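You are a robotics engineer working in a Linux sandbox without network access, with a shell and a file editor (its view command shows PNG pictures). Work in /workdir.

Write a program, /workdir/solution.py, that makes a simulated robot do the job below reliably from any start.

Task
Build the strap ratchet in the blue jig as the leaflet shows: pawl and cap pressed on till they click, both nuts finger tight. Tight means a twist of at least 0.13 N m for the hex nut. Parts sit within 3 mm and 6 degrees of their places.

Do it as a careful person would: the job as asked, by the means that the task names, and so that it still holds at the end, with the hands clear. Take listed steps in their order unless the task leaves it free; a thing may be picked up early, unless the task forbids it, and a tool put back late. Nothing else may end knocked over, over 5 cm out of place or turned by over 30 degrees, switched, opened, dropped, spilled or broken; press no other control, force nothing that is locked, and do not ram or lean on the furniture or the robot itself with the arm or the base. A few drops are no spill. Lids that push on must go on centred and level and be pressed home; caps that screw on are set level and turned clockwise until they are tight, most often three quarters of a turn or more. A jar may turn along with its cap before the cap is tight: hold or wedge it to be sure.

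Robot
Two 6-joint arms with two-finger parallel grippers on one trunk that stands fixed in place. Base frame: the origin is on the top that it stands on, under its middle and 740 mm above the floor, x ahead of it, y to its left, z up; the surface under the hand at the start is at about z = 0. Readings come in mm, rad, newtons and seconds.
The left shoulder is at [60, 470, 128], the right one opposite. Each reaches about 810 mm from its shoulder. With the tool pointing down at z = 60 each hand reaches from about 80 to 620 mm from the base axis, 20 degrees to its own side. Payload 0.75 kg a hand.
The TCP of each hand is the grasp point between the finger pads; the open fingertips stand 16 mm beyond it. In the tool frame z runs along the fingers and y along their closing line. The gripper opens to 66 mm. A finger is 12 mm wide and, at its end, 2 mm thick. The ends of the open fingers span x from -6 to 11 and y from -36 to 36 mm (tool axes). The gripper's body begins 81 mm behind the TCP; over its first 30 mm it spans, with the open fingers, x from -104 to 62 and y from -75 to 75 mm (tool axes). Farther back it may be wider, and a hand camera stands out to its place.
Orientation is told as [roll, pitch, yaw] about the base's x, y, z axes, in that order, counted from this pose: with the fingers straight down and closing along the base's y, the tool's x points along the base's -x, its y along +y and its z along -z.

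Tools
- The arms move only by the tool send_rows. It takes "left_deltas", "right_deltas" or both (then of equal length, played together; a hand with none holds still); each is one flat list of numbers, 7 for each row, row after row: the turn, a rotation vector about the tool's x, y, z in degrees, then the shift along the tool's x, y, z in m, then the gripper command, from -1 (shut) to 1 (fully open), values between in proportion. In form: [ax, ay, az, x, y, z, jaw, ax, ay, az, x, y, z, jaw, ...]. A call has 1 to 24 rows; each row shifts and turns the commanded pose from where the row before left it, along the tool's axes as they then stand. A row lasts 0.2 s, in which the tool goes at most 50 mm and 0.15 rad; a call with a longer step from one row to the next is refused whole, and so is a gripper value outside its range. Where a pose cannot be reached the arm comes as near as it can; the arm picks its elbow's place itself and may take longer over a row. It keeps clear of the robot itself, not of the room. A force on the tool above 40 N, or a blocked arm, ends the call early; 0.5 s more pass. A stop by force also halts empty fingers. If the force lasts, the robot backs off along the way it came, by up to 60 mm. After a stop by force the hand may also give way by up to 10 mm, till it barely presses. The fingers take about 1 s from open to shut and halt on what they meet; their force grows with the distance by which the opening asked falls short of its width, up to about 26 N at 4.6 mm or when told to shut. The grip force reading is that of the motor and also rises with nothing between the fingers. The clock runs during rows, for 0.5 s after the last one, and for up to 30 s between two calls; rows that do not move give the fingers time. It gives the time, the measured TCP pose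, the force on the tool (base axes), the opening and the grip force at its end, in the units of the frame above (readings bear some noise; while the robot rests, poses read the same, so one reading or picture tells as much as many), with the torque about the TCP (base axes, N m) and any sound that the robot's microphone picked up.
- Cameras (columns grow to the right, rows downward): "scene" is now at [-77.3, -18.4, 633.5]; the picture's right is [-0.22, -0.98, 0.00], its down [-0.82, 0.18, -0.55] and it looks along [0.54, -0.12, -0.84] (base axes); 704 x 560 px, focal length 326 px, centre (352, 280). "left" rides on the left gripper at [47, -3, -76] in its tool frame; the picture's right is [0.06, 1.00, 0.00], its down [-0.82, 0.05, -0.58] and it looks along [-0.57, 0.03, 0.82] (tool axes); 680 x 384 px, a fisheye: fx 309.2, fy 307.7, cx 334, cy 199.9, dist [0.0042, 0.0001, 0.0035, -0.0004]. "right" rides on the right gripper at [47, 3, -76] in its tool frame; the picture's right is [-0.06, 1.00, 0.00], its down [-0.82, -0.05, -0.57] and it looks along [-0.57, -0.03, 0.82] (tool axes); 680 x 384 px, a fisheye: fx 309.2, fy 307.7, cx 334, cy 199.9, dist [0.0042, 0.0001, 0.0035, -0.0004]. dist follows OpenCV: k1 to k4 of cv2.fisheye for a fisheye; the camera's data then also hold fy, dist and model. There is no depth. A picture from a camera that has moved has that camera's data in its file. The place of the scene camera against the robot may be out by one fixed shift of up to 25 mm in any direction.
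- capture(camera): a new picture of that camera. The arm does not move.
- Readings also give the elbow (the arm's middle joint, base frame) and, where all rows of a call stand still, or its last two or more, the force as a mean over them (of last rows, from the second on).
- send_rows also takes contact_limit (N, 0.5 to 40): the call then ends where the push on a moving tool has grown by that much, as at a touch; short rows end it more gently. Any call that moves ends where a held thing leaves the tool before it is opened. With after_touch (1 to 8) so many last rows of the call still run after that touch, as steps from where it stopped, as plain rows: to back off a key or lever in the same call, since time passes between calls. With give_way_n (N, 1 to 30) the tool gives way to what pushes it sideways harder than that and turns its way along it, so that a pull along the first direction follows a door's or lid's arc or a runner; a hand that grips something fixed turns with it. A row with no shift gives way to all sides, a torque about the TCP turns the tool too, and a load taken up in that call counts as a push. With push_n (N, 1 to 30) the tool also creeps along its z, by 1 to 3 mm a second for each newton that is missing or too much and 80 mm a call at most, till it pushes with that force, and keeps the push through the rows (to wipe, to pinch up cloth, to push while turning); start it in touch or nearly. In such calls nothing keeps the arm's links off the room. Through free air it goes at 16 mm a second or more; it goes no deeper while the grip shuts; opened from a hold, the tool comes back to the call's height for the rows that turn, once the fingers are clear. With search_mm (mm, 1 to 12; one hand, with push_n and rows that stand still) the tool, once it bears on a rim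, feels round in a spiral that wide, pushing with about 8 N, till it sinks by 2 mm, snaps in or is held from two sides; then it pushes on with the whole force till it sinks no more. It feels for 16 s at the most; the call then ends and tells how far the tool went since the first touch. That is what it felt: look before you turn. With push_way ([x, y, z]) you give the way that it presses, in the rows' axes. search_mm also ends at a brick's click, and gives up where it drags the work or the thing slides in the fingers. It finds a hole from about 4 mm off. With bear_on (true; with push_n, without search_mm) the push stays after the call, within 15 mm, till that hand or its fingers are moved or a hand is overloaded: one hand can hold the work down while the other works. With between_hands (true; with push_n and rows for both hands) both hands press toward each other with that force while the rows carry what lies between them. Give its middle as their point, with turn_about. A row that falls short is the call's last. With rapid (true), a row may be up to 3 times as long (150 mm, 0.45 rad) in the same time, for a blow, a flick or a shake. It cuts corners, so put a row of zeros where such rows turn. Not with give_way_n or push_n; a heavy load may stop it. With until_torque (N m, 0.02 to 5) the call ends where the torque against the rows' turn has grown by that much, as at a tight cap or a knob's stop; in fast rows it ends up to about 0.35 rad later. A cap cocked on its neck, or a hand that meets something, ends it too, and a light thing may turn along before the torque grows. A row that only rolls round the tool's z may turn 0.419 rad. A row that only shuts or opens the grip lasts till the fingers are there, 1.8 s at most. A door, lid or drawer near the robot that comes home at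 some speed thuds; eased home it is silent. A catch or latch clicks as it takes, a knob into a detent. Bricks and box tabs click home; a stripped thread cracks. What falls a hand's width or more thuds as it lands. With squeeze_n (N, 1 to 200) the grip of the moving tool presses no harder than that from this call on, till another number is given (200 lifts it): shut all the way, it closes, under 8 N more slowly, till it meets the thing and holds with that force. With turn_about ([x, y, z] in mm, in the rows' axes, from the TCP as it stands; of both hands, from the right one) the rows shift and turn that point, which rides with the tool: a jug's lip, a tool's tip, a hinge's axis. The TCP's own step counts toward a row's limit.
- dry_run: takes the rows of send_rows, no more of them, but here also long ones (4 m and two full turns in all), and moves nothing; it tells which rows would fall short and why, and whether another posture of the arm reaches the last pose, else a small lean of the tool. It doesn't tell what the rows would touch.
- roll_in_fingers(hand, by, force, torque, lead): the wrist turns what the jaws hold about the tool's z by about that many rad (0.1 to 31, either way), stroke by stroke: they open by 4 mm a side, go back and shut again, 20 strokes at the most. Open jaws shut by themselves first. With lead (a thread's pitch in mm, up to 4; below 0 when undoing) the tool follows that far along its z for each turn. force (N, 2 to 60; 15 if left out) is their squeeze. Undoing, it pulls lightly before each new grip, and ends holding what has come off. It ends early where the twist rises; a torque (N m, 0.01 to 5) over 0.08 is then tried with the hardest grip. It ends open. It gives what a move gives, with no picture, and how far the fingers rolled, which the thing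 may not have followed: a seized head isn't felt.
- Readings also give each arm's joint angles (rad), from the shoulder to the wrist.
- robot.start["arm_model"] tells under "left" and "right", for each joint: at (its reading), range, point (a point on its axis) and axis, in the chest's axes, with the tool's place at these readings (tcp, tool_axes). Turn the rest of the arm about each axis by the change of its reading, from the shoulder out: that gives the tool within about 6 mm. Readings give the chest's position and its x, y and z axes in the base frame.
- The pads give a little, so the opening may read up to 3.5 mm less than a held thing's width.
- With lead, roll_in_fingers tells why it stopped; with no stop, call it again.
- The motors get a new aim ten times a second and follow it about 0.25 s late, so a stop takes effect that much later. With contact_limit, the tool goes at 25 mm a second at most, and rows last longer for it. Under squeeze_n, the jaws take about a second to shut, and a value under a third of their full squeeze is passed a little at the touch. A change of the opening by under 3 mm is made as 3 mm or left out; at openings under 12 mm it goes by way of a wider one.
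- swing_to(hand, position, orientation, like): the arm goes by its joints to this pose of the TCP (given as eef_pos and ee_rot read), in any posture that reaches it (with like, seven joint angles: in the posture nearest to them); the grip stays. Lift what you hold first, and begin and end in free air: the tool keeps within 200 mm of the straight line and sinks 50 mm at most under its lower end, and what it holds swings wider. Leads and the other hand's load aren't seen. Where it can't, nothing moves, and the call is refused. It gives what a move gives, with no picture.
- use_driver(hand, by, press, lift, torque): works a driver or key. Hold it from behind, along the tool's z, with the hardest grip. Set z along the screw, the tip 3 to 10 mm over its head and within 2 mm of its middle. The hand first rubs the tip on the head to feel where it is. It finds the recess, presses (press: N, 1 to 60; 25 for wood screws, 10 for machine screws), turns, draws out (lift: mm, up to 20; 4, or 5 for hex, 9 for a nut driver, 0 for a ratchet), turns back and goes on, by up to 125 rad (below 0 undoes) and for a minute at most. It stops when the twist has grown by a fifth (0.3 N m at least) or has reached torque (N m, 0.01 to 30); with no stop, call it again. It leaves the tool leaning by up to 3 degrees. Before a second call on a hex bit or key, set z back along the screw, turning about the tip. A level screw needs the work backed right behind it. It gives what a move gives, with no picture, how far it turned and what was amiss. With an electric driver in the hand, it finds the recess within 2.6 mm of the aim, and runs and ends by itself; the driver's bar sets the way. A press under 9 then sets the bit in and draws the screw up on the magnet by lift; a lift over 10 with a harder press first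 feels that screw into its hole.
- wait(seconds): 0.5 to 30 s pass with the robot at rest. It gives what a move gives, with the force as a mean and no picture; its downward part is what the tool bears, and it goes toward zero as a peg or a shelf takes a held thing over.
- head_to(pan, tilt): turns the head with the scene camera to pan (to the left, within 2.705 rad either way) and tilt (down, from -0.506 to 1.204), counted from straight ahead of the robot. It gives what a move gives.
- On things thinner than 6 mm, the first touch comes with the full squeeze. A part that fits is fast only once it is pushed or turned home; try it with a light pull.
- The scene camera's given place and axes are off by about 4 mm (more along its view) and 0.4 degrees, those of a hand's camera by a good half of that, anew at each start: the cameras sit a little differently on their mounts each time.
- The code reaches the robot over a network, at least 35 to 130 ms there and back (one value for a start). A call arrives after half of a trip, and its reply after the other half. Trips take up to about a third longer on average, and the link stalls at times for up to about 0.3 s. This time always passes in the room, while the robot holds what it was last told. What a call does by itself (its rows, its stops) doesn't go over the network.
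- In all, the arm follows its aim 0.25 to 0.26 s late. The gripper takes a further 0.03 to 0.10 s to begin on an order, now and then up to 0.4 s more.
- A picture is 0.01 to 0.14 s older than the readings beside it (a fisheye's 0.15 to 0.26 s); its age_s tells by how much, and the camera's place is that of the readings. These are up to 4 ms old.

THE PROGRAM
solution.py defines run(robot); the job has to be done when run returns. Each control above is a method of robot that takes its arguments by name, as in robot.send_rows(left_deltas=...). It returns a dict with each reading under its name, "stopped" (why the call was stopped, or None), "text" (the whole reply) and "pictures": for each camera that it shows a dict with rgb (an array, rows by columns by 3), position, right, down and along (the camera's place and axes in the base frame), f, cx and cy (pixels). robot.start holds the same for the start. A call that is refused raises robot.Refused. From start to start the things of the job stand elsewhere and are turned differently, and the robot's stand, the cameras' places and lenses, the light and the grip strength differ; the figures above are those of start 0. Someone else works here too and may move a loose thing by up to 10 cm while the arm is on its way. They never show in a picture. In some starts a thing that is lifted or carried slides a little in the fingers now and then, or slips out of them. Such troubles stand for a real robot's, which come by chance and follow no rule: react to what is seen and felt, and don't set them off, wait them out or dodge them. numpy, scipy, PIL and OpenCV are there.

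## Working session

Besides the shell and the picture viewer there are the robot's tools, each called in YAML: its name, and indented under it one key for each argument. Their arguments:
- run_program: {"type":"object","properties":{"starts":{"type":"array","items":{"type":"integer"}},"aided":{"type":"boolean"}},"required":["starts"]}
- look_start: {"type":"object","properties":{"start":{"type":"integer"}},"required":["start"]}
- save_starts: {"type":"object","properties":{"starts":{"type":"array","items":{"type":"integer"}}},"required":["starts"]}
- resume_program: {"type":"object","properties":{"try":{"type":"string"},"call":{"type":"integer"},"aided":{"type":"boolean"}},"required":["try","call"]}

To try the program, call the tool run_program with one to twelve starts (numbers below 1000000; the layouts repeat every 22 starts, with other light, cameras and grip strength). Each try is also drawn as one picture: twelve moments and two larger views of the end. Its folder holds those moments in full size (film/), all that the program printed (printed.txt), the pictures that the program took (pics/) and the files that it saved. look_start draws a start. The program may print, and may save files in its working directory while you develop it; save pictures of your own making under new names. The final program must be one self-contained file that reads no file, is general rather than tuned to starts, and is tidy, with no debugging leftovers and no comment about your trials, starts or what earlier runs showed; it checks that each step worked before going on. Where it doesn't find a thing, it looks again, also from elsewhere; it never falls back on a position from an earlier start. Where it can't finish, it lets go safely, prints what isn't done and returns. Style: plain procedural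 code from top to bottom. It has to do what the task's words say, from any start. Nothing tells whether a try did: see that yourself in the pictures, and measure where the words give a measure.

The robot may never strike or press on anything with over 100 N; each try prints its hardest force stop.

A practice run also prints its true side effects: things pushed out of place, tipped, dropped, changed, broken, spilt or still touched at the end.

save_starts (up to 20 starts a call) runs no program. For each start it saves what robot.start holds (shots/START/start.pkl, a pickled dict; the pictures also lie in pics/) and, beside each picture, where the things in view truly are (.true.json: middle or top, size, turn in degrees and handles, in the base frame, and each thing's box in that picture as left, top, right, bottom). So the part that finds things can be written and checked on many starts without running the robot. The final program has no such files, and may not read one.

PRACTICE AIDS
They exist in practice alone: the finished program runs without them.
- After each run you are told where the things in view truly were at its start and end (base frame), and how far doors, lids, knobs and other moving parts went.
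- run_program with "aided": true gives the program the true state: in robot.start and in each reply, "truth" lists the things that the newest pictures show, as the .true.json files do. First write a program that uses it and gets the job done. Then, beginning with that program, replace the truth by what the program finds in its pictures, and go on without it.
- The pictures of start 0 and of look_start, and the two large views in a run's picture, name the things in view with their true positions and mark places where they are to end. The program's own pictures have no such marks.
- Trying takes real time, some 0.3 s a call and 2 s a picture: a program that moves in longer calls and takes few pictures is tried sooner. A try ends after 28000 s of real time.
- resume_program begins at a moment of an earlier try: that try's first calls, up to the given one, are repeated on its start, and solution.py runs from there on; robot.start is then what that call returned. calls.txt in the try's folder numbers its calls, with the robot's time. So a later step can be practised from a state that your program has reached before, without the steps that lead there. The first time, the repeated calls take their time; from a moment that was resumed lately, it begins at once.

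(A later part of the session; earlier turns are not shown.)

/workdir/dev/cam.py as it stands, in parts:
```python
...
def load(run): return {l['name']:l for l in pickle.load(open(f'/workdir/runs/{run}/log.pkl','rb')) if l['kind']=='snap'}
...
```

```bash
cd /workdir && cat dev/params.py dev/kin.py dev/probe_lib.py dev/viz.py dev/cam.py dev/fitshape.py; cat solution.py | head -80
```

```text
from a_geom import *
def rectmark(x0,x1,y0,y1,z): return level(box(x0,x1,y0,y1),z)
def jig(p):
    z=p['z']; h=p['h']
    S=[prism(box(p['x0'],p['x1'],-p['w'],p['w']),0,z,paint='blue'),
       prism(circle(p['ro']),z,h,holes=[circle(p['ri'])],paint='blue'),
       prism(box(p['fa'],p['fb'],-p['fw'],p['fw']),z,p['fh'],paint='blue'),
       prism(box(p['ha'],p['hb'],-p['hw'],p['hw']),z,p['hh'],paint='blue')]
    for s in(-1,1):
        S+=rod(p['pr'],p['fh'],p['fh']+p['ph'],p['fx'],s*p['fy'],chamfer=p['pc'])+rod(p['pr'],p['hh'],p['hh']+p['ph'],p['hx'],s*p['hy'],chamfer=p['pc'])
        for x in(p['sx0'],p['sx1']): S+=[prism(circle(p['sr'],x,s*p['sy']),z,z+p['sh'],ends=(1,))]
    return shape(S,[rectmark(p['l0'],p['l1'],p['ly0'],p['ly1'],z+p['lz']),rectmark(p['l2'],p['l3'],p['ly0'],p['ly1'],z+p['lz'])])
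JIG=dict(z=12,h=22,x0=-132,x1=140,w=38,ro=21.5,ri=15.5,fa=-116,fb=-84,fw=25,fh=30,ha=98,hb=130,hw=25,hh=22,pr=3,ph=8,pc=1.5,fx=-100,fy=20,hx=115,hy=19,sx0=-124,sx1=132,sy=30,sr=5,sh=1,l0=-78,l1=-28,l2=32,l3=82,ly0=-37,ly1=-25,lz=0.3)
def lha(p):
    return shape([prism(link(20,p['r1'],130-p['r1']),0,4,holes=[circle(p['rh'])]),prism(box(p['b0'],p['b1'],-p['bw'],p['bw']),4,p['bh'])]+rod(p['rs'],4,93,p['L'],0,p['c']))
LHA=dict(r1=15,rh=12,b0=28,b1=62,bw=9,bh=8,rs=6,L=115,c=1.5)
def uha(p): return shape([prism(link(p['r0'],p['r1'],150-p['r0']-p['r1']),0,4,holes=[circle(p['rh']),circle(p['rs'],p['L'])])])
UHA=dict(r0=20,r1=15,rh=12,rs=7,L=115)
def lfp(p): return shape([prism(link(21,p['r1'],115-p['r1']),0,4,holes=[circle(p['rh'])]),prism(box(p['b0'],p['b1'],-p['bw'],p['bw']),4,p['bh'])]+rod(p['rs'],4,76,p['L'],0,p['c']))
LFP=dict(r1=15,rh=12,b0=18,b1=22,bw=17,bh=58,rs=6,L=100,c=1.5)
def ufp(p): return shape([prism(link(p['r0'],p['r1'],136-p['r0']-p['r1']),0,4,holes=[circle(p['rh']),circle(p['rs'],p['L'])])]+rod(p['pr'],4,14,p['px'],p['py'],p['c']))
UFP=dict(r0=21,r1=15,rh=12,rs=7,L=100,pr=2.7,px=55,py=-3,c=1)
def wheel(p):
    a=np.arange(14)*2*np.pi/14+p['ph']/24
    o=np.stack([np.c_[p['rt']*np.cos(a),p['rt']*np.sin(a)],np.c_[p['rr']*np.cos(a+p['da']/24),p['rr']*np.sin(a+p['da']/24)]],1).reshape(-1,2)
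    return shape([prism(o,0,4,holes=[segment(p['rh'],p['bar'],s) for s in(1,-1)])])
WHEEL=dict(rt=24.5,rr=21.5,ph=0,da=0.5,rh=11.7,bar=3)
def spool(p):
    S=[prism(circle(p['rf']),0,p['hf'])]
    for s in(1,-1):
        S+=[prism(segment(p['r'],p['gap'],s),p['hf'],98-p['c']),prism(segment(p['r'],p['gap'],s),98-p['c'],98,top=segment(p['rt'],p['gt'],s),ends=(1,))]
    return shape(S)
SPOOL=dict(rf=15,hf=3,r=11,gap=6,c=2,rt=9.7,gt=8)
def nut(p): return shape([prism(circle(p['r'],n=6),0,12,holes=[circle(p['rh'])])])
NUT=dict(r=10.97,rh=6.5)
def jig(p):
    z=p['z']; h=z+p['h']; fh=z+p['fh']; hh=z+p['hh']
    S=[prism(box(p['x0'],p['x1'],-p['w'],p['w']),0,z,paint='blue'),
       prism(circle(p['ro']),z,z+p['fl'],ends=(0,),paint='blue'),prism(circle(p['ro']),z+p['fl'],h,holes=[circle(p['ri'])],ends=(1,),paint='blue'),
       prism(box(p['fa'],p['fb'],-p['fw'],p['fw']),z,fh,paint='blue'),
       prism(box(p['ha'],p['hb'],-p['fw'],p['fw']),z,hh,paint='blue')]
    for s in(-1,1):
        S+=rod(p['pr'],fh,fh+p['ph'],p['fx'],s*p['fy'],chamfer=p['pc'])+rod(p['pr'],hh,hh+p['ph'],p['hx'],s*p['fy'],chamfer=p['pc'])
        for x in(p['sx0'],p['sx1']): S+=[prism(circle(p['sr'],x,s*p['sy']),z,z+p['sh'],ends=(1,))]
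    return shape(S,[level(circle(p['ri']),z+p['fl']),rectmark(p['l0'],p['l1'],p['ly0'],p['ly1'],z+p['lz']),rectmark(p['l2'],p['l3'],p['ly0'],p['ly1'],z+p['lz'])])
JIG=dict(z=11,h=14,fl=4,x0=-134,x1=149,w=40,ro=21,ri=15.5,fa=-116,fb=-84,fw=25,fh=22,ha=99,hb=131,hh=14,pr=3,ph=7.5,pc=2,fx=-100,fy=19.2,hx=115,sx0=-125,sx1=140,sy=31,sr=4.6,sh=1.5,l0=-77,l1=-27,l2=35,l3=85,ly0=-38,ly1=-26,lz=0.6)
def pawl(p):
    o=np.array([[3,p['ya']],[p['xa'],p['yc']],[p['xb'],p['yd']],[3,p['yb']]])
    return shape([prism(circle(p['r']),0,13,holes=[circle(p['rh'])]),prism(o,0,p['t'])])
PAWL=dict(r=8.5,rh=3,t=4,ya=-5,yb=5,xa=29,yc=-2,xb=33,yd=2)
def tube(p): return shape([prism(circle(p['r']),0,p['h'],holes=[circle(p['rh'])])])
def cap(p): return shape([prism(circle(p['r']),0,p['h']),prism(circle(p['r']),p['h'],13,top=circle(p['rt']),ends=())])
def spool(p):
    S=[prism(circle(p['rf']),0,p['hf'])]
    for s in(1,-1):
        S+=[prism(segment(p['r'],p['gap'],s),p['hf'],98-p['c'],ends=(0,)),prism(segment(p['r'],p['gap'],s),98-p['c'],98,top=segment(p['rt'],p['gt'],s),ends=(1,))]
    return shape(S)
SPOOL=dict(rf=15,hf=4,r=10.4,gap=5,c=3,rt=9.3,gt=7)
PAWL=dict(r=8.5,rh=3,t=4,ya=-5.9,yb=5.9,xa=32.5,yc=-2.5,xb=29,yd=2.5)
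from a_geom import *
SH={'left':np.array([60,470,128.]),'right':np.array([60,-470,128.])}
L1,L2,L3=305.94,300.0,200.0
def fk(h,q):
    T=pose(SH[h],q[0]*Z)@pose(turn=q[1]*Y)@pose(L1*Z,q[2]*Y)@pose(L2*Z,q[3]*Z)@pose(turn=q[4]*Y)@pose(L3*Z,q[5]*Z); return T
def ik(h,T):
    d=T[:3,3]-L3*T[:3,2]-SH[h]; c=size(d); az=np.arctan2(d[1],d[0]); t=np.arctan2(np.hypot(*d[:2]),d[2])
    a=t-np.arccos(np.clip((L1**2+c*c-L2**2)/(2*L1*c),-1,1)); b=t+np.arccos(np.clip((L2**2+c*c-L1**2)/(2*L2*c),-1,1))
    R=(pose(turn=az*Z)@pose(turn=b*Y))[:3,:3].T@T[:3,:3]
    return np.array([az,a,b-a,np.arctan2(R[1,2],R[0,2]),np.arccos(R[2,2]),np.arctan2(R[2,1],-R[2,0])])
def tool(r,h): return pose(r[h+'_eef_pos'],Rotation.from_euler('xyz',r[h+'_ee_rot']).as_matrix()@np.diag([-1.,1,-1]))
def qread(r,h):
    q=np.array(r[h+'_joint angles'])[[0,1,3,4,5,6]]; s=-1 if h=='left' else 1
    return q*[s,1,1,s,1,s]+[0,np.arctan2(60,300),-np.arctan2(60,300),0,0,0]
import numpy as np, time, pickle
from scipy.spatial.transform import Rotation as Rot
from PIL import Image
R0=np.diag([-1.,1,-1])
def pose(r,h):
    return np.array(r[h+'_eef_pos']), Rot.from_euler('xyz',r[h+'_ee_rot']).as_matrix()@R0
def rows(p0,Ra,p1,Rb,jaw,step=35):
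    rv=Rot.from_matrix(Ra.T@Rb).as_rotvec()
    n=int(max(1,np.ceil(np.linalg.norm(p1-p0)/step),np.ceil(np.linalg.norm(rv)/0.13)))
    out=[];R=Ra
    for i in range(n):
        out+=list(np.degrees(rv/n))+list(R.T@(p1-p0)/n/1000)+[jaw]
        R=R@Rot.from_rotvec(rv/n).as_matrix()
    return [float(x) for x in out]
class P:
    def __init__(s,robot):
        s.robot=robot; s.r=robot.start; s.cmd={h:pose(s.r,h) for h in('left','right')}; s.log=[]; s.verbose=False; s.jaw={'left':1,'right':1}
    def go(s,h,p,e,jaw=None,rest=1,step=35,**k):
        if jaw is not None: s.jaw[h]=jaw
        p=np.array(p,float)
        Rb=Rot.from_euler('xyz',e).as_matrix()@R0 if np.size(e)==3 else e
        d=rows(*s.cmd[h],p,Rb,s.jaw[h],step)+[0,0,0,0,0,0,s.jaw[h]]*rest
        while d:
            s.r=r=s.robot.send_rows(**{h+'_deltas':d[:168]},**k); d=[] if r['stopped'] else d[168:]
        s.cmd[h]=pose(r,h) if r['stopped'] else (p,Rb)
        q,R=pose(r,h)
        if s.verbose or r['stopped'] or np.linalg.norm(q-p)>15: print('go',h,p.round(1),'err',(q-p).round(1),np.degrees(Rot.from_matrix(R@Rb.T).as_rotvec()).round(1),r[h+'_force'],r['stopped'],r['clock'])
        s.log.append(dict(kind='go',h=h,cmd=(p,Rb),r={k:v for k,v in r.items() if k!='pictures'}))
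    def snap(s,c,name):
        q=s.robot.capture(camera=c)
        s.log.append(dict(kind='snap',c=c,name=name,pic=q['pictures'][c],truth=q.get('truth'),r={k:v for k,v in s.r.items() if k!='pictures'}))
    def look(s,h,target,yaw,pitch,dist,name,v=0.0):
        R=Rot.from_euler('xyz',[0,pitch,yaw]).as_matrix()@R0
        a=-0.607+v
        p=np.array(target,float)-R@(np.array([47,0,-76])+dist*np.array([np.sin(a),0,np.cos(a)]))
        c,Rc=s.cmd[h]
        if np.linalg.norm((c-p)[:2])>45:
            z=max(c[2],p[2],150)
            s.go(h,[c[0],c[1],z],Rc,rest=0); s.go(h,[p[0],p[1],z],R,rest=0)
        s.go(h,p,R); s.snap(h,name)
    def save(s):
        pickle.dump(s.log,open('log.pkl','wb'))
from a_geom import *
from PIL import Image
def overlay(pic,things,others=(),s=3,crop=None,pad=20):
    im=(255*(pic['rgb']/255.)**0.7).astype('uint8'); im=cv2.resize(im,None,fx=s,fy=s,interpolation=cv2.INTER_CUBIC); U=[]
    for i,(part,T) in enumerate(things):
        p,t=visible_edges(pic,part,T,[x for j,x in enumerate(things) if j!=i]+list(others))
        if not len(p): continue
        uv=pixels(pic,apply(T,p)); U.append(uv)
        for u in (uv+0.5)*s-0.5: cv2.circle(im,tuple(int(round(x*8)) for x in u),8,[(0,255,0),(255,0,255),(0,255,255),(255,255,0),(255,60,60)][i%5],-1,cv2.LINE_AA,3)
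    if crop is None and U:
        U=np.vstack(U); a=(U.min(0)-pad).clip(0).astype(int); b=(U.max(0)+pad).astype(int); crop=(a[0],a[1],b[0],b[1])
    return im[crop[1]*s:crop[3]*s,crop[0]*s:crop[2]*s] if crop else im
def tile(ims,width=1800,path='/tmp/m.png'):
    x=y=h=0;P=[]
    for im in ims:
        if x+im.shape[1]>width and x: x=0;y+=h;h=0
        P.append((x,y));x+=im.shape[1]+4;h=max(h,im.shape[0]+4)
    W=Image.new('RGB',(max(p[0]+im.shape[1] for p,im in zip(P,ims)),y+h))
    for p,im in zip(P,ims): W.paste(Image.fromarray(im),p)
    W.save(path)
import numpy as np,cv2,pickle
def load(run): return {l['name']:l for l in pickle.load(open(f'/workdir/runs/{run}/log.pkl','rb')) if l['kind']=='snap'}
def camT(c):
    R=np.array([c['right'],c['down'],c['along']]).T; U,_,V=np.linalg.svd(R); T=np.eye(4); T[:3,:3]=U@V; T[:3,3]=c['position']; return T
def pix(c,X):
    if c.get('model')!='fisheye': return X[...,:2]/X[...,2:]*c['f']+[c['cx'],c['cy']]
    r=np.hypot(X[...,0],X[...,1])+1e-9; t=np.arctan2(r,X[...,2]); k=c['dist']; t2=t*t
    s=t*(1+t2*(k[0]+t2*(k[1]+t2*(k[2]+t2*k[3]))))/r
    return np.stack([c['cx']+c['f']*s*X[...,0],c['cy']+c['fy']*s*X[...,1]],-1)
def ortho(c,cen,yaw,w,h,s,T=None):
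    T=camT(c) if T is None else T
    a,b=np.meshgrid(np.arange(-w/2,w/2,1/s),-np.arange(-h/2,h/2,1/s)); cs,sn=np.cos(np.radians(yaw)),np.sin(np.radians(yaw))
    P=np.stack([cen[0]+a*cs-b*sn,cen[1]+a*sn+b*cs,0*a+cen[2]],-1)
    uv=pix(c,(P-T[:3,3])@T[:3,:3]).astype('f')
    im=cv2.remap(c['rgb'],uv[...,0],uv[...,1],cv2.INTER_CUBIC)
    im=(255*(im/255.)**0.7).astype('uint8')
    for x in np.arange(-w//20*10,w/2,10):
        u=int((x+w/2)*s); im[::4,max(u,0)]=(0,255,0); cv2.putText(im,str(int(x)),(u+1,10),0,0.33,(255,255,0))
    for y in np.arange(-h//20*10,h/2,10):
        v=int((h/2-y)*s); im[min(v,len(im)-1),::4]=(0,255,0); cv2.putText(im,str(int(y)),(0,v-1),0,0.33,(255,255,0))
    return im
from params import *
import cam,viz
def tool(r,h): return pose(r[h+'_eef_pos'],Rotation.from_euler('xyz',r[h+'_ee_rot']).as_matrix()@np.diag([-1.,1,-1]))
def fingers(l):
    h=l['c']; C=inv(inv(tool(l['r'],h))@camera_pose(l['pic'])); w=l['r'][h+'_width']; out=[]
    for s in(1,-1):
        m=np.array([1,s,1]); o=np.array([0,w/2,0])
        a=np.array([(7,-1,20),(-6,-1,20),(7,4,20),(-6,4,20),(-40,6,-55),(-40,32,-55),(16.5,5,-40),(16.5,33,-40)])
        b=np.array([(x,y,z) for x,z in((-30,-45),(20,-36),(28,-44),(28,-55),(15,-75),(-40,-75)) for y in(6,30)])
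        out.append((shape([block((a+o)*m),block((b+o)*m)]),C))
    return out
def vis_idx(pic,part,T,others):
    p,t=visible_edges(pic,part,T,others); E=part['edges']
    D={tuple(e[:6].round(6)):i for i,e in enumerate(E)}
    return np.array([D[tuple(np.r_[a,b].round(6))] for a,b in zip(p,t)],int)
WIDE=np.diag([20**2]*3+[0.15**2]*3)
def coarse(pic,part,T,others,rng=30,turns=(-0.06,-0.03,0,0.03,0.06),scales=(0.94,0.97,1,1.03,1.06)):
    g=cv2.GaussianBlur(pic['tones'],(0,0),1.3); gx=cv2.Sobel(g,cv2.CV_32F,1,0)/8; gy=cv2.Sobel(g,cv2.CV_32F,0,1)/8
    p,t=visible_edges(pic,part,T,others); k=max(1,len(p)//150); p,t=p[::k],t[::k]; c=p.mean(0); best=(-1,)
    sh=np.stack(np.meshgrid(np.arange(-rng,rng+1,2.),np.arange(-rng,rng+1,2.)),-1).reshape(-1,1,2)
    G=np.dstack([(gx*gx).sum(2),(gx*gy).sum(2),(gy*gy).sum(2)])
    for a in turns:
        for s in scales:
            U=T@pose(c)@pose(turn=(0,0,a))@pose(-c); U=moved(U,apply(U,c)*(s-1))
            uv,n=project_edges(pic,U,p,t); v=sample(G,uv+sh); e=np.sqrt(np.maximum(v[...,0]*n[:,0]**2+2*v[...,1]*n[:,0]*n[:,1]+v[...,2]*n[:,1]**2,0))
            sc=(e/(e+0.03)).mean(1); i=sc.argmax()
            if sc[i]>best[0]: best=(sc[i],U,sh[i,0],uv)
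    _,U,d,uv=best
    from scipy.optimize import least_squares
    v=least_squares(lambda v:np.r_[(pixels(pic,apply(pose(v[:3],v[3:])@U,p))-uv-d).ravel(),v[:3]*0.1,v[3:]*10],np.zeros(6)).x
    return pose(v[:3],v[3:])@U
def fit(build,p,views,fixed=(),iters=(4,3,2,2,1.5,1.5),sig=1.5):
    keys=[k for k in p if k not in fixed]; p0=dict(p); p=dict(p)
    for reach in iters:
        part=build(p); D=[]
        for k in keys:
            for e in(1e-3,-1e-3):
                E=build({**p,k:p[k]+e})['edges']
                if E.shape==part['edges'].shape and np.abs(E-part['edges'])[:,:3].max()<0.05: break
            D.append((E[:,:3]-part['edges'][:,:3])/e)
        D=np.array(D); H=np.eye(len(keys))/sig**2; g=np.array([(p0[k]-p[k])/sig**2 for k in keys])
        for v in views:
            pic=v['pic']; v['T'],_,v['found']=refine(pic,part,v['T'],v['others'],v['T'],WIDE,(reach,))
            i=vis_idx(pic,part,v['T'],v['others']); P,t=part['edges'][i,:3],part['edges'][i,3:6]
            uv,n=project_edges(pic,v['T'],P,t); pl,st=edge_steps(pic,uv,n,reach); J=edge_rates(pic,v['T'],P,n)
            o=edge_weight(st)*np.exp(-0.5*(pl/(0.5*reach))**2); o=o*o/(o.sum(1,keepdims=True)+.05); w=o.sum(1); m=(o*pl).sum(1)/(w+1e-9)
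            K=np.einsum('kij,ij->ik',D[:,i],J[:,:3]); A=J.T@(w[:,None]*J)+np.linalg.inv(WIDE); Bm=J.T@(w[:,None]*K)
            H+=K.T@(w[:,None]*K)-Bm.T@np.linalg.solve(A,Bm); g+=K.T@(w*m)-Bm.T@np.linalg.solve(A,J.T@(w*m))
        d=np.linalg.solve(H,g)
        for k,x in zip(keys,d): p[k]+=x
    sd=np.sqrt(np.diag(np.linalg.inv(H)))
    print(' '.join(f'{k}={p[k]:.2f}({s:.2f})' for k,s in zip(keys,sd))); print('found',[round(float(v['found']),2) for v in views])
    return p
def mkviews(part,L,W,**k):
    out=[]
    for l in L:
        pic=prepare(l['pic']); o=fingers(l); T=inv(camera_pose(pic))@W
        T=coarse(pic,part,T,o,**k); T,_,f=refine(pic,part,T,o,T,WIDE,(6,4,3)); out.append(dict(pic=pic,others=o,T=T,name=l['name'],l=l))
    return out
A=cam.load('005_start0');B=cam.load('006_start0')
import cv2
import numpy as np
from scipy.spatial import ConvexHull
from scipy.spatial.transform import Rotation

# Lengths are in mm and angles in rad. A pose is a 4 x 4 matrix.

X, Y, Z = np.eye(3)


# ---------------------------------------------------------------- poses

def pose(position=(0, 0, 0), turn=(0, 0, 0)):
    """The pose with this position and this rotation (vector or matrix)."""
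    T = np.eye(4)
    turn = np.asarray(turn, float)
    T[:3, :3] = turn if turn.ndim == 2 else cv2.Rodrigues(turn)[0]
    T[:3, 3] = position
    return T


def inv(T):
    return pose(-T[:3, :3].T @ T[:3, 3], T[:3, :3].T)


def apply(T, points):
    return np.asarray(points, float) @ T[:3, :3].T + T[:3, 3]


def turn_of(T):
    return Rotation.from_matrix(T[:3, :3]).as_rotvec()


def six(T):
    """Shift and rotation vector of a pose."""
    return np.r_[T[:3, 3], turn_of(T)]


def yaw_of(T):
    return np.arctan2(T[1, 0] - T[0, 1], T[0, 0] + T[1, 1])


def wrap(angle, period=2 * np.pi):
    return (angle + period / 2) % period - period / 2


def size(v):
    return np.linalg.norm(v, axis=-1)


def unit(v):
    return v / (size(v)[..., None] + 1e-12)


def moved(T, shift):
    return pose(shift) @ T


# ---------------------------------------------------------------- shapes
SH={'left':np.array([60,470,128.]),'right':np.array([60,-470,128.])}
L1,L2,L3=305.94,300.0,200.0
def fk(h,q):
    T=pose(SH[h],q[0]*Z)@pose(turn=q[1]*Y)@pose(L1*Z,q[2]*Y)@pose(L2*Z,q[3]*Z)@pose(turn=q[4]*Y)@pose(L3*Z,q[5]*Z); return T
def ik(h,T):
    d=T[:3,3]-L3*T[:3,2]-SH[h]; c=size(d); az=np.arctan2(d[1],d[0]); t=np.arctan2(np.hypot(*d[:2]),d[2])
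    a=t-np.arccos(np.clip((L1**2+c*c-L2**2)/(2*L1*c),-1,1)); b=t+np.arccos(np.clip((L2**2+c*c-L1**2)/(2*L2*c),-1,1))
    R=(pose(turn=az*Z)@pose(turn=b*Y))[:3,:3].T@T[:3,:3]
    return np.array([az,a,b-a,np.arctan2(R[1,2],R[0,2]),np.arccos(R[2,2]),np.arctan2(R[2,1],-R[2,0])])
def tool(r,h): return pose(r[h+'_eef_pos'],Rotation.from_euler('xyz',r[h+'_ee_rot']).as_matrix()@np.diag([-1.,1,-1]))
def qread(r,h):
    q=np.array(r[h+'_joint angles'])[[0,1,3,4,5,6]]; s=-1 if h=='left' else 1
    return q*[s,1,1,s,1,s]+[0,np.arctan2(60,300),-np.arctan2(60,300),0,0,0]
import pickle
def run(robot):
    h='right'; r=robot.start; cmd=tool(r,h); log=[]
    def goto(T,n=1,rest=0,tag=''):
        nonlocal cmd,r
        D=inv(cmd)@T; n=max(n,int(size(D[:3,3])/35)+1,int(size(turn_of(D))/0.13)+1); rows=[];A=cmd
        for i in range(1,n+1):
            B=cmd@pose(D[:3,3]*i/n,turn_of(D)*i/n); S=inv(A)@B; rows+=[*np.degrees(turn_of(S)),*S[:3,3]/1000,1]; A=B
```

View /workdir/start0/pics/000_scene.png

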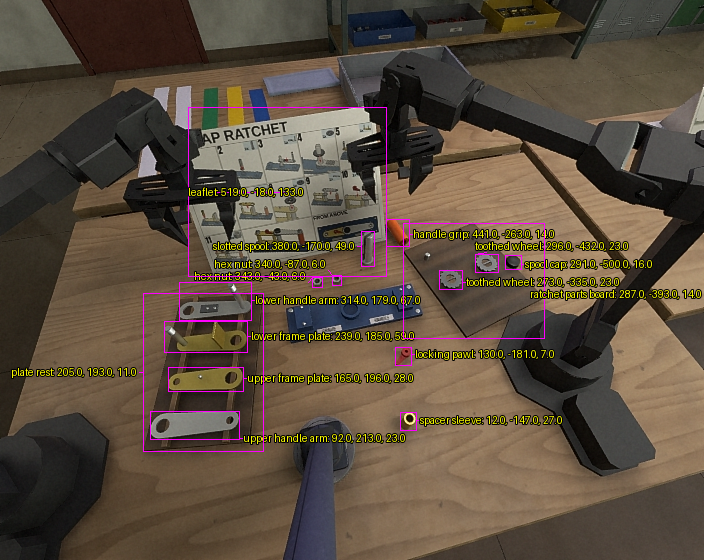

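```bash
cd /workdir && ls start0 start0/pics shots/0 shots/0/pics runs/005_start0 runs/005_start0/pics | head -100; cat shots/0/pics/000_scene.true.json; python3 -c "
import pickle
s=pickle.load(open('shots/0/start.pkl','rb'))
for k,v in s.items():
    if k=='pictures':
        for c,p in v.items(): print(c,{a:b for a,b in p.items() if a!='rgb'})
    else: print(k,':',v)
"
```

```text
runs/005_start0:
calls.txt
film
film.png
log.pkl
pics
printed.txt
solution.py

runs/005_start0/pics:
000_left.json
000_left.png
000_right.json
000_right.png
000_scene.json
000_scene.png
005_right.json
005_right.png
007_right.json
007_right.png
009_right.json
009_right.png
012_right.json
012_right.png
014_right.json
014_right.png
017_right.json
017_right.png
019_right.json
019_right.png
021_right.json
021_right.png
023_right.json
023_right.png
027_right.json
027_right.png
029_right.json
029_right.png
033_right.json
033_right.png
035_right.json
035_right.png
038_right.json
038_right.png
041_right.json
041_right.png
044_right.json
044_right.png
047_right.json
047_right.png
050_right.json
050_right.png
053_right.json
053_right.png
058_right.json
058_right.png
061_right.json
061_right.png
066_left.json
066_left.png
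068_left.json
068_left.png
070_left.json
070_left.png
074_left.json
074_left.png
076_left.json
076_left.png
079_left.json
079_left.png
082_left.json
082_left.png
085_left.json
085_left.png
087_left.json
087_left.png
091_left.json
091_left.png
093_left.json
093_left.png
095_left.json
095_left.png

shots/0:
pics
start.pkl

shots/0/pics:
000_left.json
000_left.png
000_left.true.json
000_right.json
000_right.png
000_right.true.json
000_scene.json
000_scene.png
000_scene.true.json

start0:
pics
{"time_s": 0.0, "things": [{"name": "slotted spool", "centre": [380.0, -170.0, 49.0], "size": [30.0, 30.0, 98.0], "yaw": -60.0, "tilt": 0, "foot_top_z": [0.0, 98.0], "box": [361, 231, 374, 266]}, {"name": "lower handle arm", "centre": [314.0, 179.0, 67.0], "size": [150.0, 40.0, 93.0], "yaw": -99.0, "tilt": 0, "foot_top_z": [21.0, 114.0], "box": [179, 282, 251, 320]}, {"name": "toothed wheel", "centre": [273.0, -335.0, 23.0], "size": [49.0, 49.0, 4.0], "yaw": -77.0, "tilt": 0, "foot_top_z": [21.0, 25.0], "box": [439, 270, 462, 289]}, {"name": "lower frame plate", "centre": [239.0, 185.0, 59.0], "size": [136.0, 42.0, 76.0], "yaw": -99.0, "tilt": 0, "foot_top_z": [21.0, 97.0], "box": [164, 321, 247, 352]}, {"name": "spacer sleeve", "centre": [12.0, -147.0, 27.0], "size": [19.0, 19.0, 54.0], "yaw": -35.0, "tilt": 0, "foot_top_z": [0.0, 54.0], "box": [400, 412, 416, 430]}, {"name": "handle grip", "centre": [441.0, -263.0, 14.0], "size": [28.0, 28.0, 70.0], "yaw": 101.0, "tilt": 90, "foot_top_z": [-4.0, 31.0], "box": [386, 219, 409, 246]}, {"name": "upper frame plate", "centre": [165.0, 196.0, 28.0], "size": [136.0, 42.0, 14.0], "yaw": -99.0, "tilt": 0, "foot_top_z": [21.0, 35.0], "box": [168, 367, 243, 391]}, {"name": "toothed wheel", "centre": [296.0, -432.0, 23.0], "size": [49.0, 49.0, 4.0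], "yaw": -77.0, "tilt": 0, "foot_top_z": [21.0, 25.0], "box": [475, 254, 498, 272]}, {"name": "upper handle arm", "centre": [92.0, 213.0, 23.0], "size": [150.0, 40.0, 4.0], "yaw": -99.0, "tilt": 0, "foot_top_z": [21.0, 25.0], "box": [150, 411, 239, 439]}, {"name": "locking pawl", "centre": [130.0, -181.0, 7.0], "size": [40.0, 22.0, 13.0], "yaw": 145.0, "tilt": 0, "foot_top_z": [0.0, 13.0], "box": [395, 347, 411, 365]}, {"name": "spool cap", "centre": [291.0, -500.0, 16.0], "size": [31.0, 31.0, 13.0], "yaw": 32.0, "tilt": 0, "foot_top_z": [9.0, 22.0], "box": [505, 255, 521, 269]}, {"name": "hex nut", "centre": [343.0, -43.0, 6.0], "size": [19.0, 22.0, 12.0], "yaw": 50.0, "tilt": 0, "foot_top_z": [0.0, 12.0], "box": [312, 277, 322, 287]}, {"name": "hex nut", "centre": [340.0, -87.0, 6.0], "size": [19.0, 22.0, 12.0], "yaw": -139.0, "tilt": 0, "foot_top_z": [0.0, 12.0], "box": [332, 275, 341, 285]}, {"name": "plate rest", "centre": [205.0, 193.0, 11.0], "size": [180.0, 300.0, 21.0], "yaw": -99.0, "tilt": 0, "foot_top_z": [0.0, 21.0], "box": [143, 293, 263, 451]}, {"name": "leaflet", "centre": [519.0, -18.0, 133.0], "size": [420.0, 193.0, 265.0], "yaw": -88.0, "tilt": 0, "foot_top_z": [0.0, 265.0], "box": [188, 107, 386, 276]}, {"name": "ratchet parts board", "centre": [287.0, -393.0, 14.0], "size": [210.0, 250.0, 27.0], "yaw": -77.0, "tilt": 0, "foot_top_z": [0.0, 27.0], "box": [403, 223, 544, 338]}]}stopped : None
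text : clock: 0.0
left_eef_pos: [333.9, 118.0, 225.4]
left_ee_rot: [0.009, 0.009, -0.002]
left_force: [1.1, -0.2, 0.5]
left_wrist_torque: [-0.01, -0.02, -0.02]
left_width: 66.0
left_gripper_force: 0.0
left_joint angles: [0.909, 0.316, 0.0, 1.152, 0.002, 1.686, 0.906]
left_elbow: [152.2, 352.0, 395.0]
right_eef_pos: [364.0, -205.7, 226.3]
right_ee_rot: [-0.003, 0.009, 0.002]
right_force: [0.3, -0.3, 1.1]
right_wrist_torque: [0.0, 0.02, 0.0]
right_width: 66.0
right_gripper_force: 0.0
right_joint angles: [0.714, 0.155, 0.0, 1.379, 0.003, 1.618, 0.71]
right_elbow: [139.0, -400.9, 414.9]
chest position: [0.1, 0.0, 128.2]
chest axes: [[1.0, -0.0004, 0.0], [0.0004, 1.0, 0.0], [0.0, 0.0, 1.0]]
head pan, tilt: [-0.218, 0.99]
clock : 0.0
left_eef_pos : [333.9, 118.0, 225.4]
left_ee_rot : [0.009, 0.009, -0.002]
left_force : [1.1, -0.2, 0.5]
left_wrist_torque : [-0.01, -0.02, -0.02]
left_width : 66.0
left_gripper_force : 0.0
left_joint angles : [0.909, 0.316, 0.0, 1.152, 0.002, 1.686, 0.906]
left_elbow : [152.2, 352.0, 395.0]
right_eef_pos : [364.0, -205.7, 226.3]
right_ee_rot : [-0.003, 0.009, 0.002]
right_force : [0.3, -0.3, 1.1]
right_wrist_torque : [0.0, 0.02, 0.0]
right_width : 66.0
right_gripper_force : 0.0
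right_joint angles : [0.714, 0.155, 0.0, 1.379, 0.003, 1.618, 0.71]
right_elbow : [139.0, -400.9, 414.9]
chest position : [0.1, 0.0, 128.2]
chest axes : [[1.0, -0.0004, 0.0], [0.0004, 1.0, 0.0], [0.0, 0.0, 1.0]]
head pan, tilt : [-0.218, 0.99]
scene {'position': array([-77.3, -18.4, 633.5]), 'right': array([-0.2176, -0.976 ,  0.    ]), 'down': array([-0.8161,  0.182 , -0.5484]), 'along': array([ 0.5353, -0.1194, -0.8362]), 'f': 325.6, 'cx': 352.0, 'cy': 280.0, 'age_s': 0.116}
right {'position': array([ 319.3, -202.9,  302.8]), 'right': array([ 0.058 ,  0.9983, -0.0045]), 'down': array([ 0.8219, -0.0453,  0.5677]), 'along': array([ 0.5666, -0.0366, -0.8231]), 'f': 309.2, 'cx': 334.0, 'cy': 199.9, 'fy': 307.7, 'dist': array([ 0.0042,  0.0001,  0.0035, -0.0004]), 'model': 'fisheye', 'age_s': 0.191}
left {'position': array([286.7, 114.5, 302.9]), 'right': array([-0.0582,  0.9983,  0.0088]), 'down': array([0.8213, 0.0429, 0.5688]), 'along': array([ 0.5674,  0.0404, -0.8225]), 'f': 309.2, 'cx': 334.0, 'cy': 199.9, 'fy': 307.7, 'dist': array([ 0.0042,  0.0001,  0.0035, -0.0004]), 'model': 'fisheye', 'age_s': 0.16}
arm_model : {'left': {'at': [0.90844, 0.31608, 0.0, 1.15227, 0.00175, 1.68546, 0.9067], 'range': [[-3.05433, 3.05433], [-1.81514, 1.22173], [0.0, 0.0], [0.03491, 3.10669], [-3.05433, 3.05433], [-1.8326, 2.19911], [-3.05433, 3.05433]], 'point': [[60.0, 470.0, -48.0], [60.0, 470.0, 0.0], [60.0, 470.0, 0.0], [152.2, 351.8, 266.7], [274.5, 194.9, 287.1], [335.7, 116.5, 297.3], [334.7, 117.4, 192.6]], 'axis': [[0.0, 0.0, -1.0], [0.7886, 0.6149, 0.0], [0.0, 0.0, 0.0], [0.7886, 0.6149, 0.0], [-0.6117, 0.7844, -0.1022], [0.7887, 0.6148, -0.0018], [0.0089, -0.0086, 0.9999]], 'slides': [False, False, False, False, False, False, False], 'tcp': [334.0, 118.2, 97.6], 'tool_axes':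 [[-1.0, 0.0012, 0.0082], [0.0013, 1.0, 0.0086], [-0.0081, 0.0086, -0.9999]]}, 'right': {'at': [0.71384, 0.15499, 0.0, 1.37951, 0.00384, 1.61705, 0.71122], 'range': [[-3.05433, 3.05433], [-1.81514, 1.22173], [0.0, 0.0], [0.03491, 3.10669], [-3.05433, 3.05433], [-1.8326, 2.19911], [-3.05433, 3.05433]], 'point': [[60.0, -470.0, -48.0], [60.0, -470.0, 0.0], [60.0, -470.0, 0.0], [139.5, -401.2, 287.2], [290.6, -270.3, 294.5], [366.1, -204.9, 298.1], [365.0, -205.3, 193.4]], 'axis': [[0.0, 0.0, 1.0], [-0.6547, 0.7559, 0.0], [0.0, 0.0, 0.0], [-0.6547, 0.7559, 0.0], [0.7554, 0.6543, 0.0363], [-0.6548, 0.7558, 0.0038], [-0.0101, -0.0037, -0.9999]], 'slides': [False, False, False, False, False, False, False], 'tcp': [364.2, -205.6, 98.4], 'tool_axes': [[-1.0, -0.0019, 0.0093], [-0.002, 1.0, -0.0036], [-0.0093, -0.0037, -1.0]]}}
```

```bash
cd /workdir && cat runs/007_start22/solution.py | tail -50; cat runs/007_start22/printed.txt | tail -20; cat dev/f4.py dev/f5.py; cat dev/jigs.py
```

```text
        if jaw is not None: s.jaw[h]=jaw
        p=np.array(p,float)
        Rb=Rot.from_euler('xyz',e).as_matrix()@R0 if np.size(e)==3 else e
        d=rows(*s.cmd[h],p,Rb,s.jaw[h],step)+[0,0,0,0,0,0,s.jaw[h]]*rest
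        while d:
            s.r=r=s.robot.send_rows(**{h+'_deltas':d[:168]},**k); d=[] if r['stopped'] else d[168:]
        s.cmd[h]=pose(r,h) if r['stopped'] else (p,Rb)
        q,R=pose(r,h)
        if s.verbose or r['stopped'] or np.linalg.norm(q-p)>15: print('go',h,p.round(1),'err',(q-p).round(1),np.degrees(Rot.from_matrix(R@Rb.T).as_rotvec()).round(1),r[h+'_force'],r['stopped'],r['clock'])
        s.log.append(dict(kind='go',h=h,cmd=(p,Rb),r={k:v for k,v in r.items() if k!='pictures'}))
    def snap(s,c,name):
        q=s.robot.capture(camera=c)
        s.log.append(dict(kind='snap',c=c,name=name,pic=q['pictures'][c],truth=q.get('truth'),r={k:v for k,v in s.r.items() if k!='pictures'}))
    def look(s,h,target,yaw,pitch,dist,name,v=0.0):
        R=Rot.from_euler('xyz',[0,pitch,yaw]).as_matrix()@R0
        a=-0.607+v
        p=np.array(target,float)-R@(np.array([47,0,-76])+dist*np.array([np.sin(a),0,np.cos(a)]))
        c,Rc=s.cmd[h]
        if np.linalg.norm((c-p)[:2])>45:
            z=max(c[2],p[2],150)
            s.go(h,[c[0],c[1],z],Rc,rest=0); s.go(h,[p[0],p[1],z],R,rest=0)
        s.go(h,p,R); s.snap(h,name)
    def save(s):
        pickle.dump(s.log,open('log.pkl','wb'))
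def run(robot):
    p=P(robot); rng=np.random.default_rng(1)
    J=np.array([355,44,15.]) if robot.start['left_eef_pos'][0]>0 else None
    T=[t for t in robot.start.get('truth',[]) if t['name']=='plate rest'][0]['centre']
    J=np.array([243,-94,15.]) if T[1]<200 else np.array([352,-12,15.])
    for h,s,o in(('right',-1,'left'),('left',1,'right')):
        p.go(o,[250,-s*380,260],[0,0,-s*-0.5])
        S=np.array([60,s*470]); k=0
        az=np.arctan2(*(J[:2]-S)[::-1])
        p.go(h,[260,s*150,230],[0,0,az])
        while k<34:
            yaw=az+rng.uniform(-1.3,1.3) if k%3 else az+rng.uniform(-2.3,2.3)
            R=Rot.from_euler('z',yaw).as_matrix()@Rot.from_euler('xy',[rng.uniform(-.25,.25),rng.uniform(-.4,.5)]).as_matrix()@R0
            a=-0.607+rng.uniform(0.0,0.4); dist=rng.uniform(190,300)
            q=J+[0,rng.uniform(-40,40),0]-R@(np.array([47,0,-76])+dist*np.array([np.sin(a),rng.uniform(-.4,.4),np.cos(a)]))
            w=q-200*R[:,2]
            if np.linalg.norm(w-[*S,128])>585 or q[2]<150 or q[0]>J[0]+60 or q[0]<170 or R[0,2]<-0.3: continue
            p.go(h,q,R); p.snap(h,f'{h}{k}'); k+=1
            if k%4==0:
                for d in(1,-1):
                    p.go(h,q+d*np.array([10,s*-10,25]),R@Rot.from_rotvec([0.05*d,0,0.05*d]).as_matrix(),rest=0); p.go(h,q,R); p.snap(h,f'{h}{k}_{d}')
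        c=np.array([280,s*20,190.]); R=Rot.from_euler('z',az).as_matrix()@R0
        p.go(h,c,R)
        for i in range(45):
            p.go(h,p.cmd[h][0]*0.9+0.1*c+rng.normal(0,1,3)*rng.choice([1,3,6]),R,rest=int(rng.choice([0,1,3])))
    p.save()
go right [273.8 -24.2 161.6] err [  0.4   0.2 -15. ] [-1.6  0.3  0.1] [-0.4, -0.9, -7.5] None 149.7
go left [176.5  -8.9 203.8] err [  2.4  -2.  -14.7] [ 1.7 -0.   0.3] [0.9, -2.5, -4.3] None 203.2
go left [196.6 -83.8 209.6] err [ -0.7  -2.2 -17.5] [ 1.7  0.1 -0.7] [8.9, -22.7, 6.7] None 285.5
go left [196.6 -83.8 209.6] err [  2.9  -0.1 -16.8] [ 1.7  0.  -0.2] [8.9, -21.5, 4.9] None 287.4
go left [186.6 -73.8 184.6] err [  1.6   0.3 -15.9] [ 1.4 -0.1 -0.2] [7.0, -17.9, 2.4] None 288.5
from kin import *
import pickle
np.set_printoptions(precision=1,suppress=True,linewidth=200)
for i,run in enumerate(('007_start22','007_start17')):
    L=[l for l in pickle.load(open(f'../runs/{run}/log.pkl','rb')) if l['kind']=='go']
    for j,h in enumerate(('right','left')):
        G=[l for l in L if l['h']==h]
        d=np.array([ik(h,tool(l['r'],h))-qread(l['r'],h) for l in G]); print(run,h,'ik-read mrad',1e3*d.mean(0),1e3*d.std(0))
        qc=np.array([ik(h,pose(*l['cmd'])) for l in G]); qm=np.array([ik(h,tool(l['r'],h)) for l in G]); t=np.array([l['r']['clock'] for l in G])
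        e=1e3*(qm-qc); dq=1e3*np.diff(qc,axis=0)
        for k in range(6):
            up=e[1:][dq[:,k]>40,k]; dn=e[1:][dq[:,k]<-40,k]; print('   j',k,'up %.1f+-%.1f down %.1f+-%.1f'%(up.mean(),up.std(),dn.mean(),dn.std()),end=';')
        print()
        if i==0 and j==0:
            for n in range(len(G)-47,len(G)-22): print('dt %.1f'%(t[n]-t[n-1]),'dcmd',dq[n-1],'dmeas',1e3*(qm[n]-qm[n-1]),'err',e[n])
import kin
from kin import *
import pickle
from scipy.optimize import least_squares
np.set_printoptions(precision=2,suppress=True,linewidth=200)
L=[l for run in('007_start22','007_start17') for l in pickle.load(open(f'../runs/{run}/log.pkl','rb')) if l['kind']=='go'][::2]
def res(v):
    kin.L1,kin.L2,kin.L3=v[:3]; o=[]
    for l in L:
        T=fk(l['h'],qread(l['r'],l['h'])+np.array([0,v[3],v[4],0,v[5],0])*1e-3)@pose([v[7],v[8],0]); T[2,3]+=v[6]; e=six(inv(T)@tool(l['r'],l['h'])); o+=list(e*[1,1,1,300,300,300])
    return np.array(o)
s=least_squares(res,[305.94,300,200,0,0,0,0,0,0]); print(s.x,s.fun.reshape(-1,6).std(0))
import pickle,numpy as np,cv2,json
for s in range(22):
    d=pickle.load(open(f'shots/{s}/start.pkl','rb')); c=d['pictures']['scene']
    xs=np.arange(100,520,2.);ys=np.arange(-400,400,2.)
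    X,Y=np.meshgrid(xs,ys,indexing='ij'); P=np.stack([X,Y,0*X+12],-1)-c['position']
    z=P@c['along']; u=c['cx']+c['f']*(P@c['right'])/z; v=c['cy']+c['f']*(P@c['down'])/z
    im=cv2.remap(c['rgb'],u.astype('f'),v.astype('f'),cv2.INTER_LINEAR).astype(float)
    m=((im[...,2]>1.3*im[...,0])&(im[...,2]>im[...,1]*1.1)&(im[...,1]>im[...,0]*1.1)).astype('uint8')
    n,l,st,ce=cv2.connectedComponentsWithStats(m); k=1+np.argmax(st[1:,4])
    pts=np.stack([X[l==k],Y[l==k]],1).astype('f'); (cx,cy),(w,h),a=cv2.minAreaRect(pts)
    if w<h: w,h,a=h,w,a+90
    a=a%180-180; e=np.array([np.cos(np.radians(a)),np.sin(np.radians(a))])
    C=np.array([cx,cy]); L=np.array([60,470]);R=np.array([60,-470]); f=lambda p,S:int(np.linalg.norm(p-S))
    T=json.load(open(f'shots/{s}/pics/000_scene.true.json'))['things']
    far=[(t['name'][:6],f(np.array(t['centre'][:2]),L),f(np.array(t['centre'][:2]),R)) for t in T if t['name'].split()[-1] in('spool','sleeve','grip','pawl','cap','nut')]
    print(s,C.round(),round(w),round(h),round(a),'L frame/mid/handle',f(C-100*e,L),f(C,L),f(C+115*e,L),'R',f(C-100*e,R),f(C,R),f(C+115*e,R),[x for x in far if x[2]>560 or x[2]<240])
```

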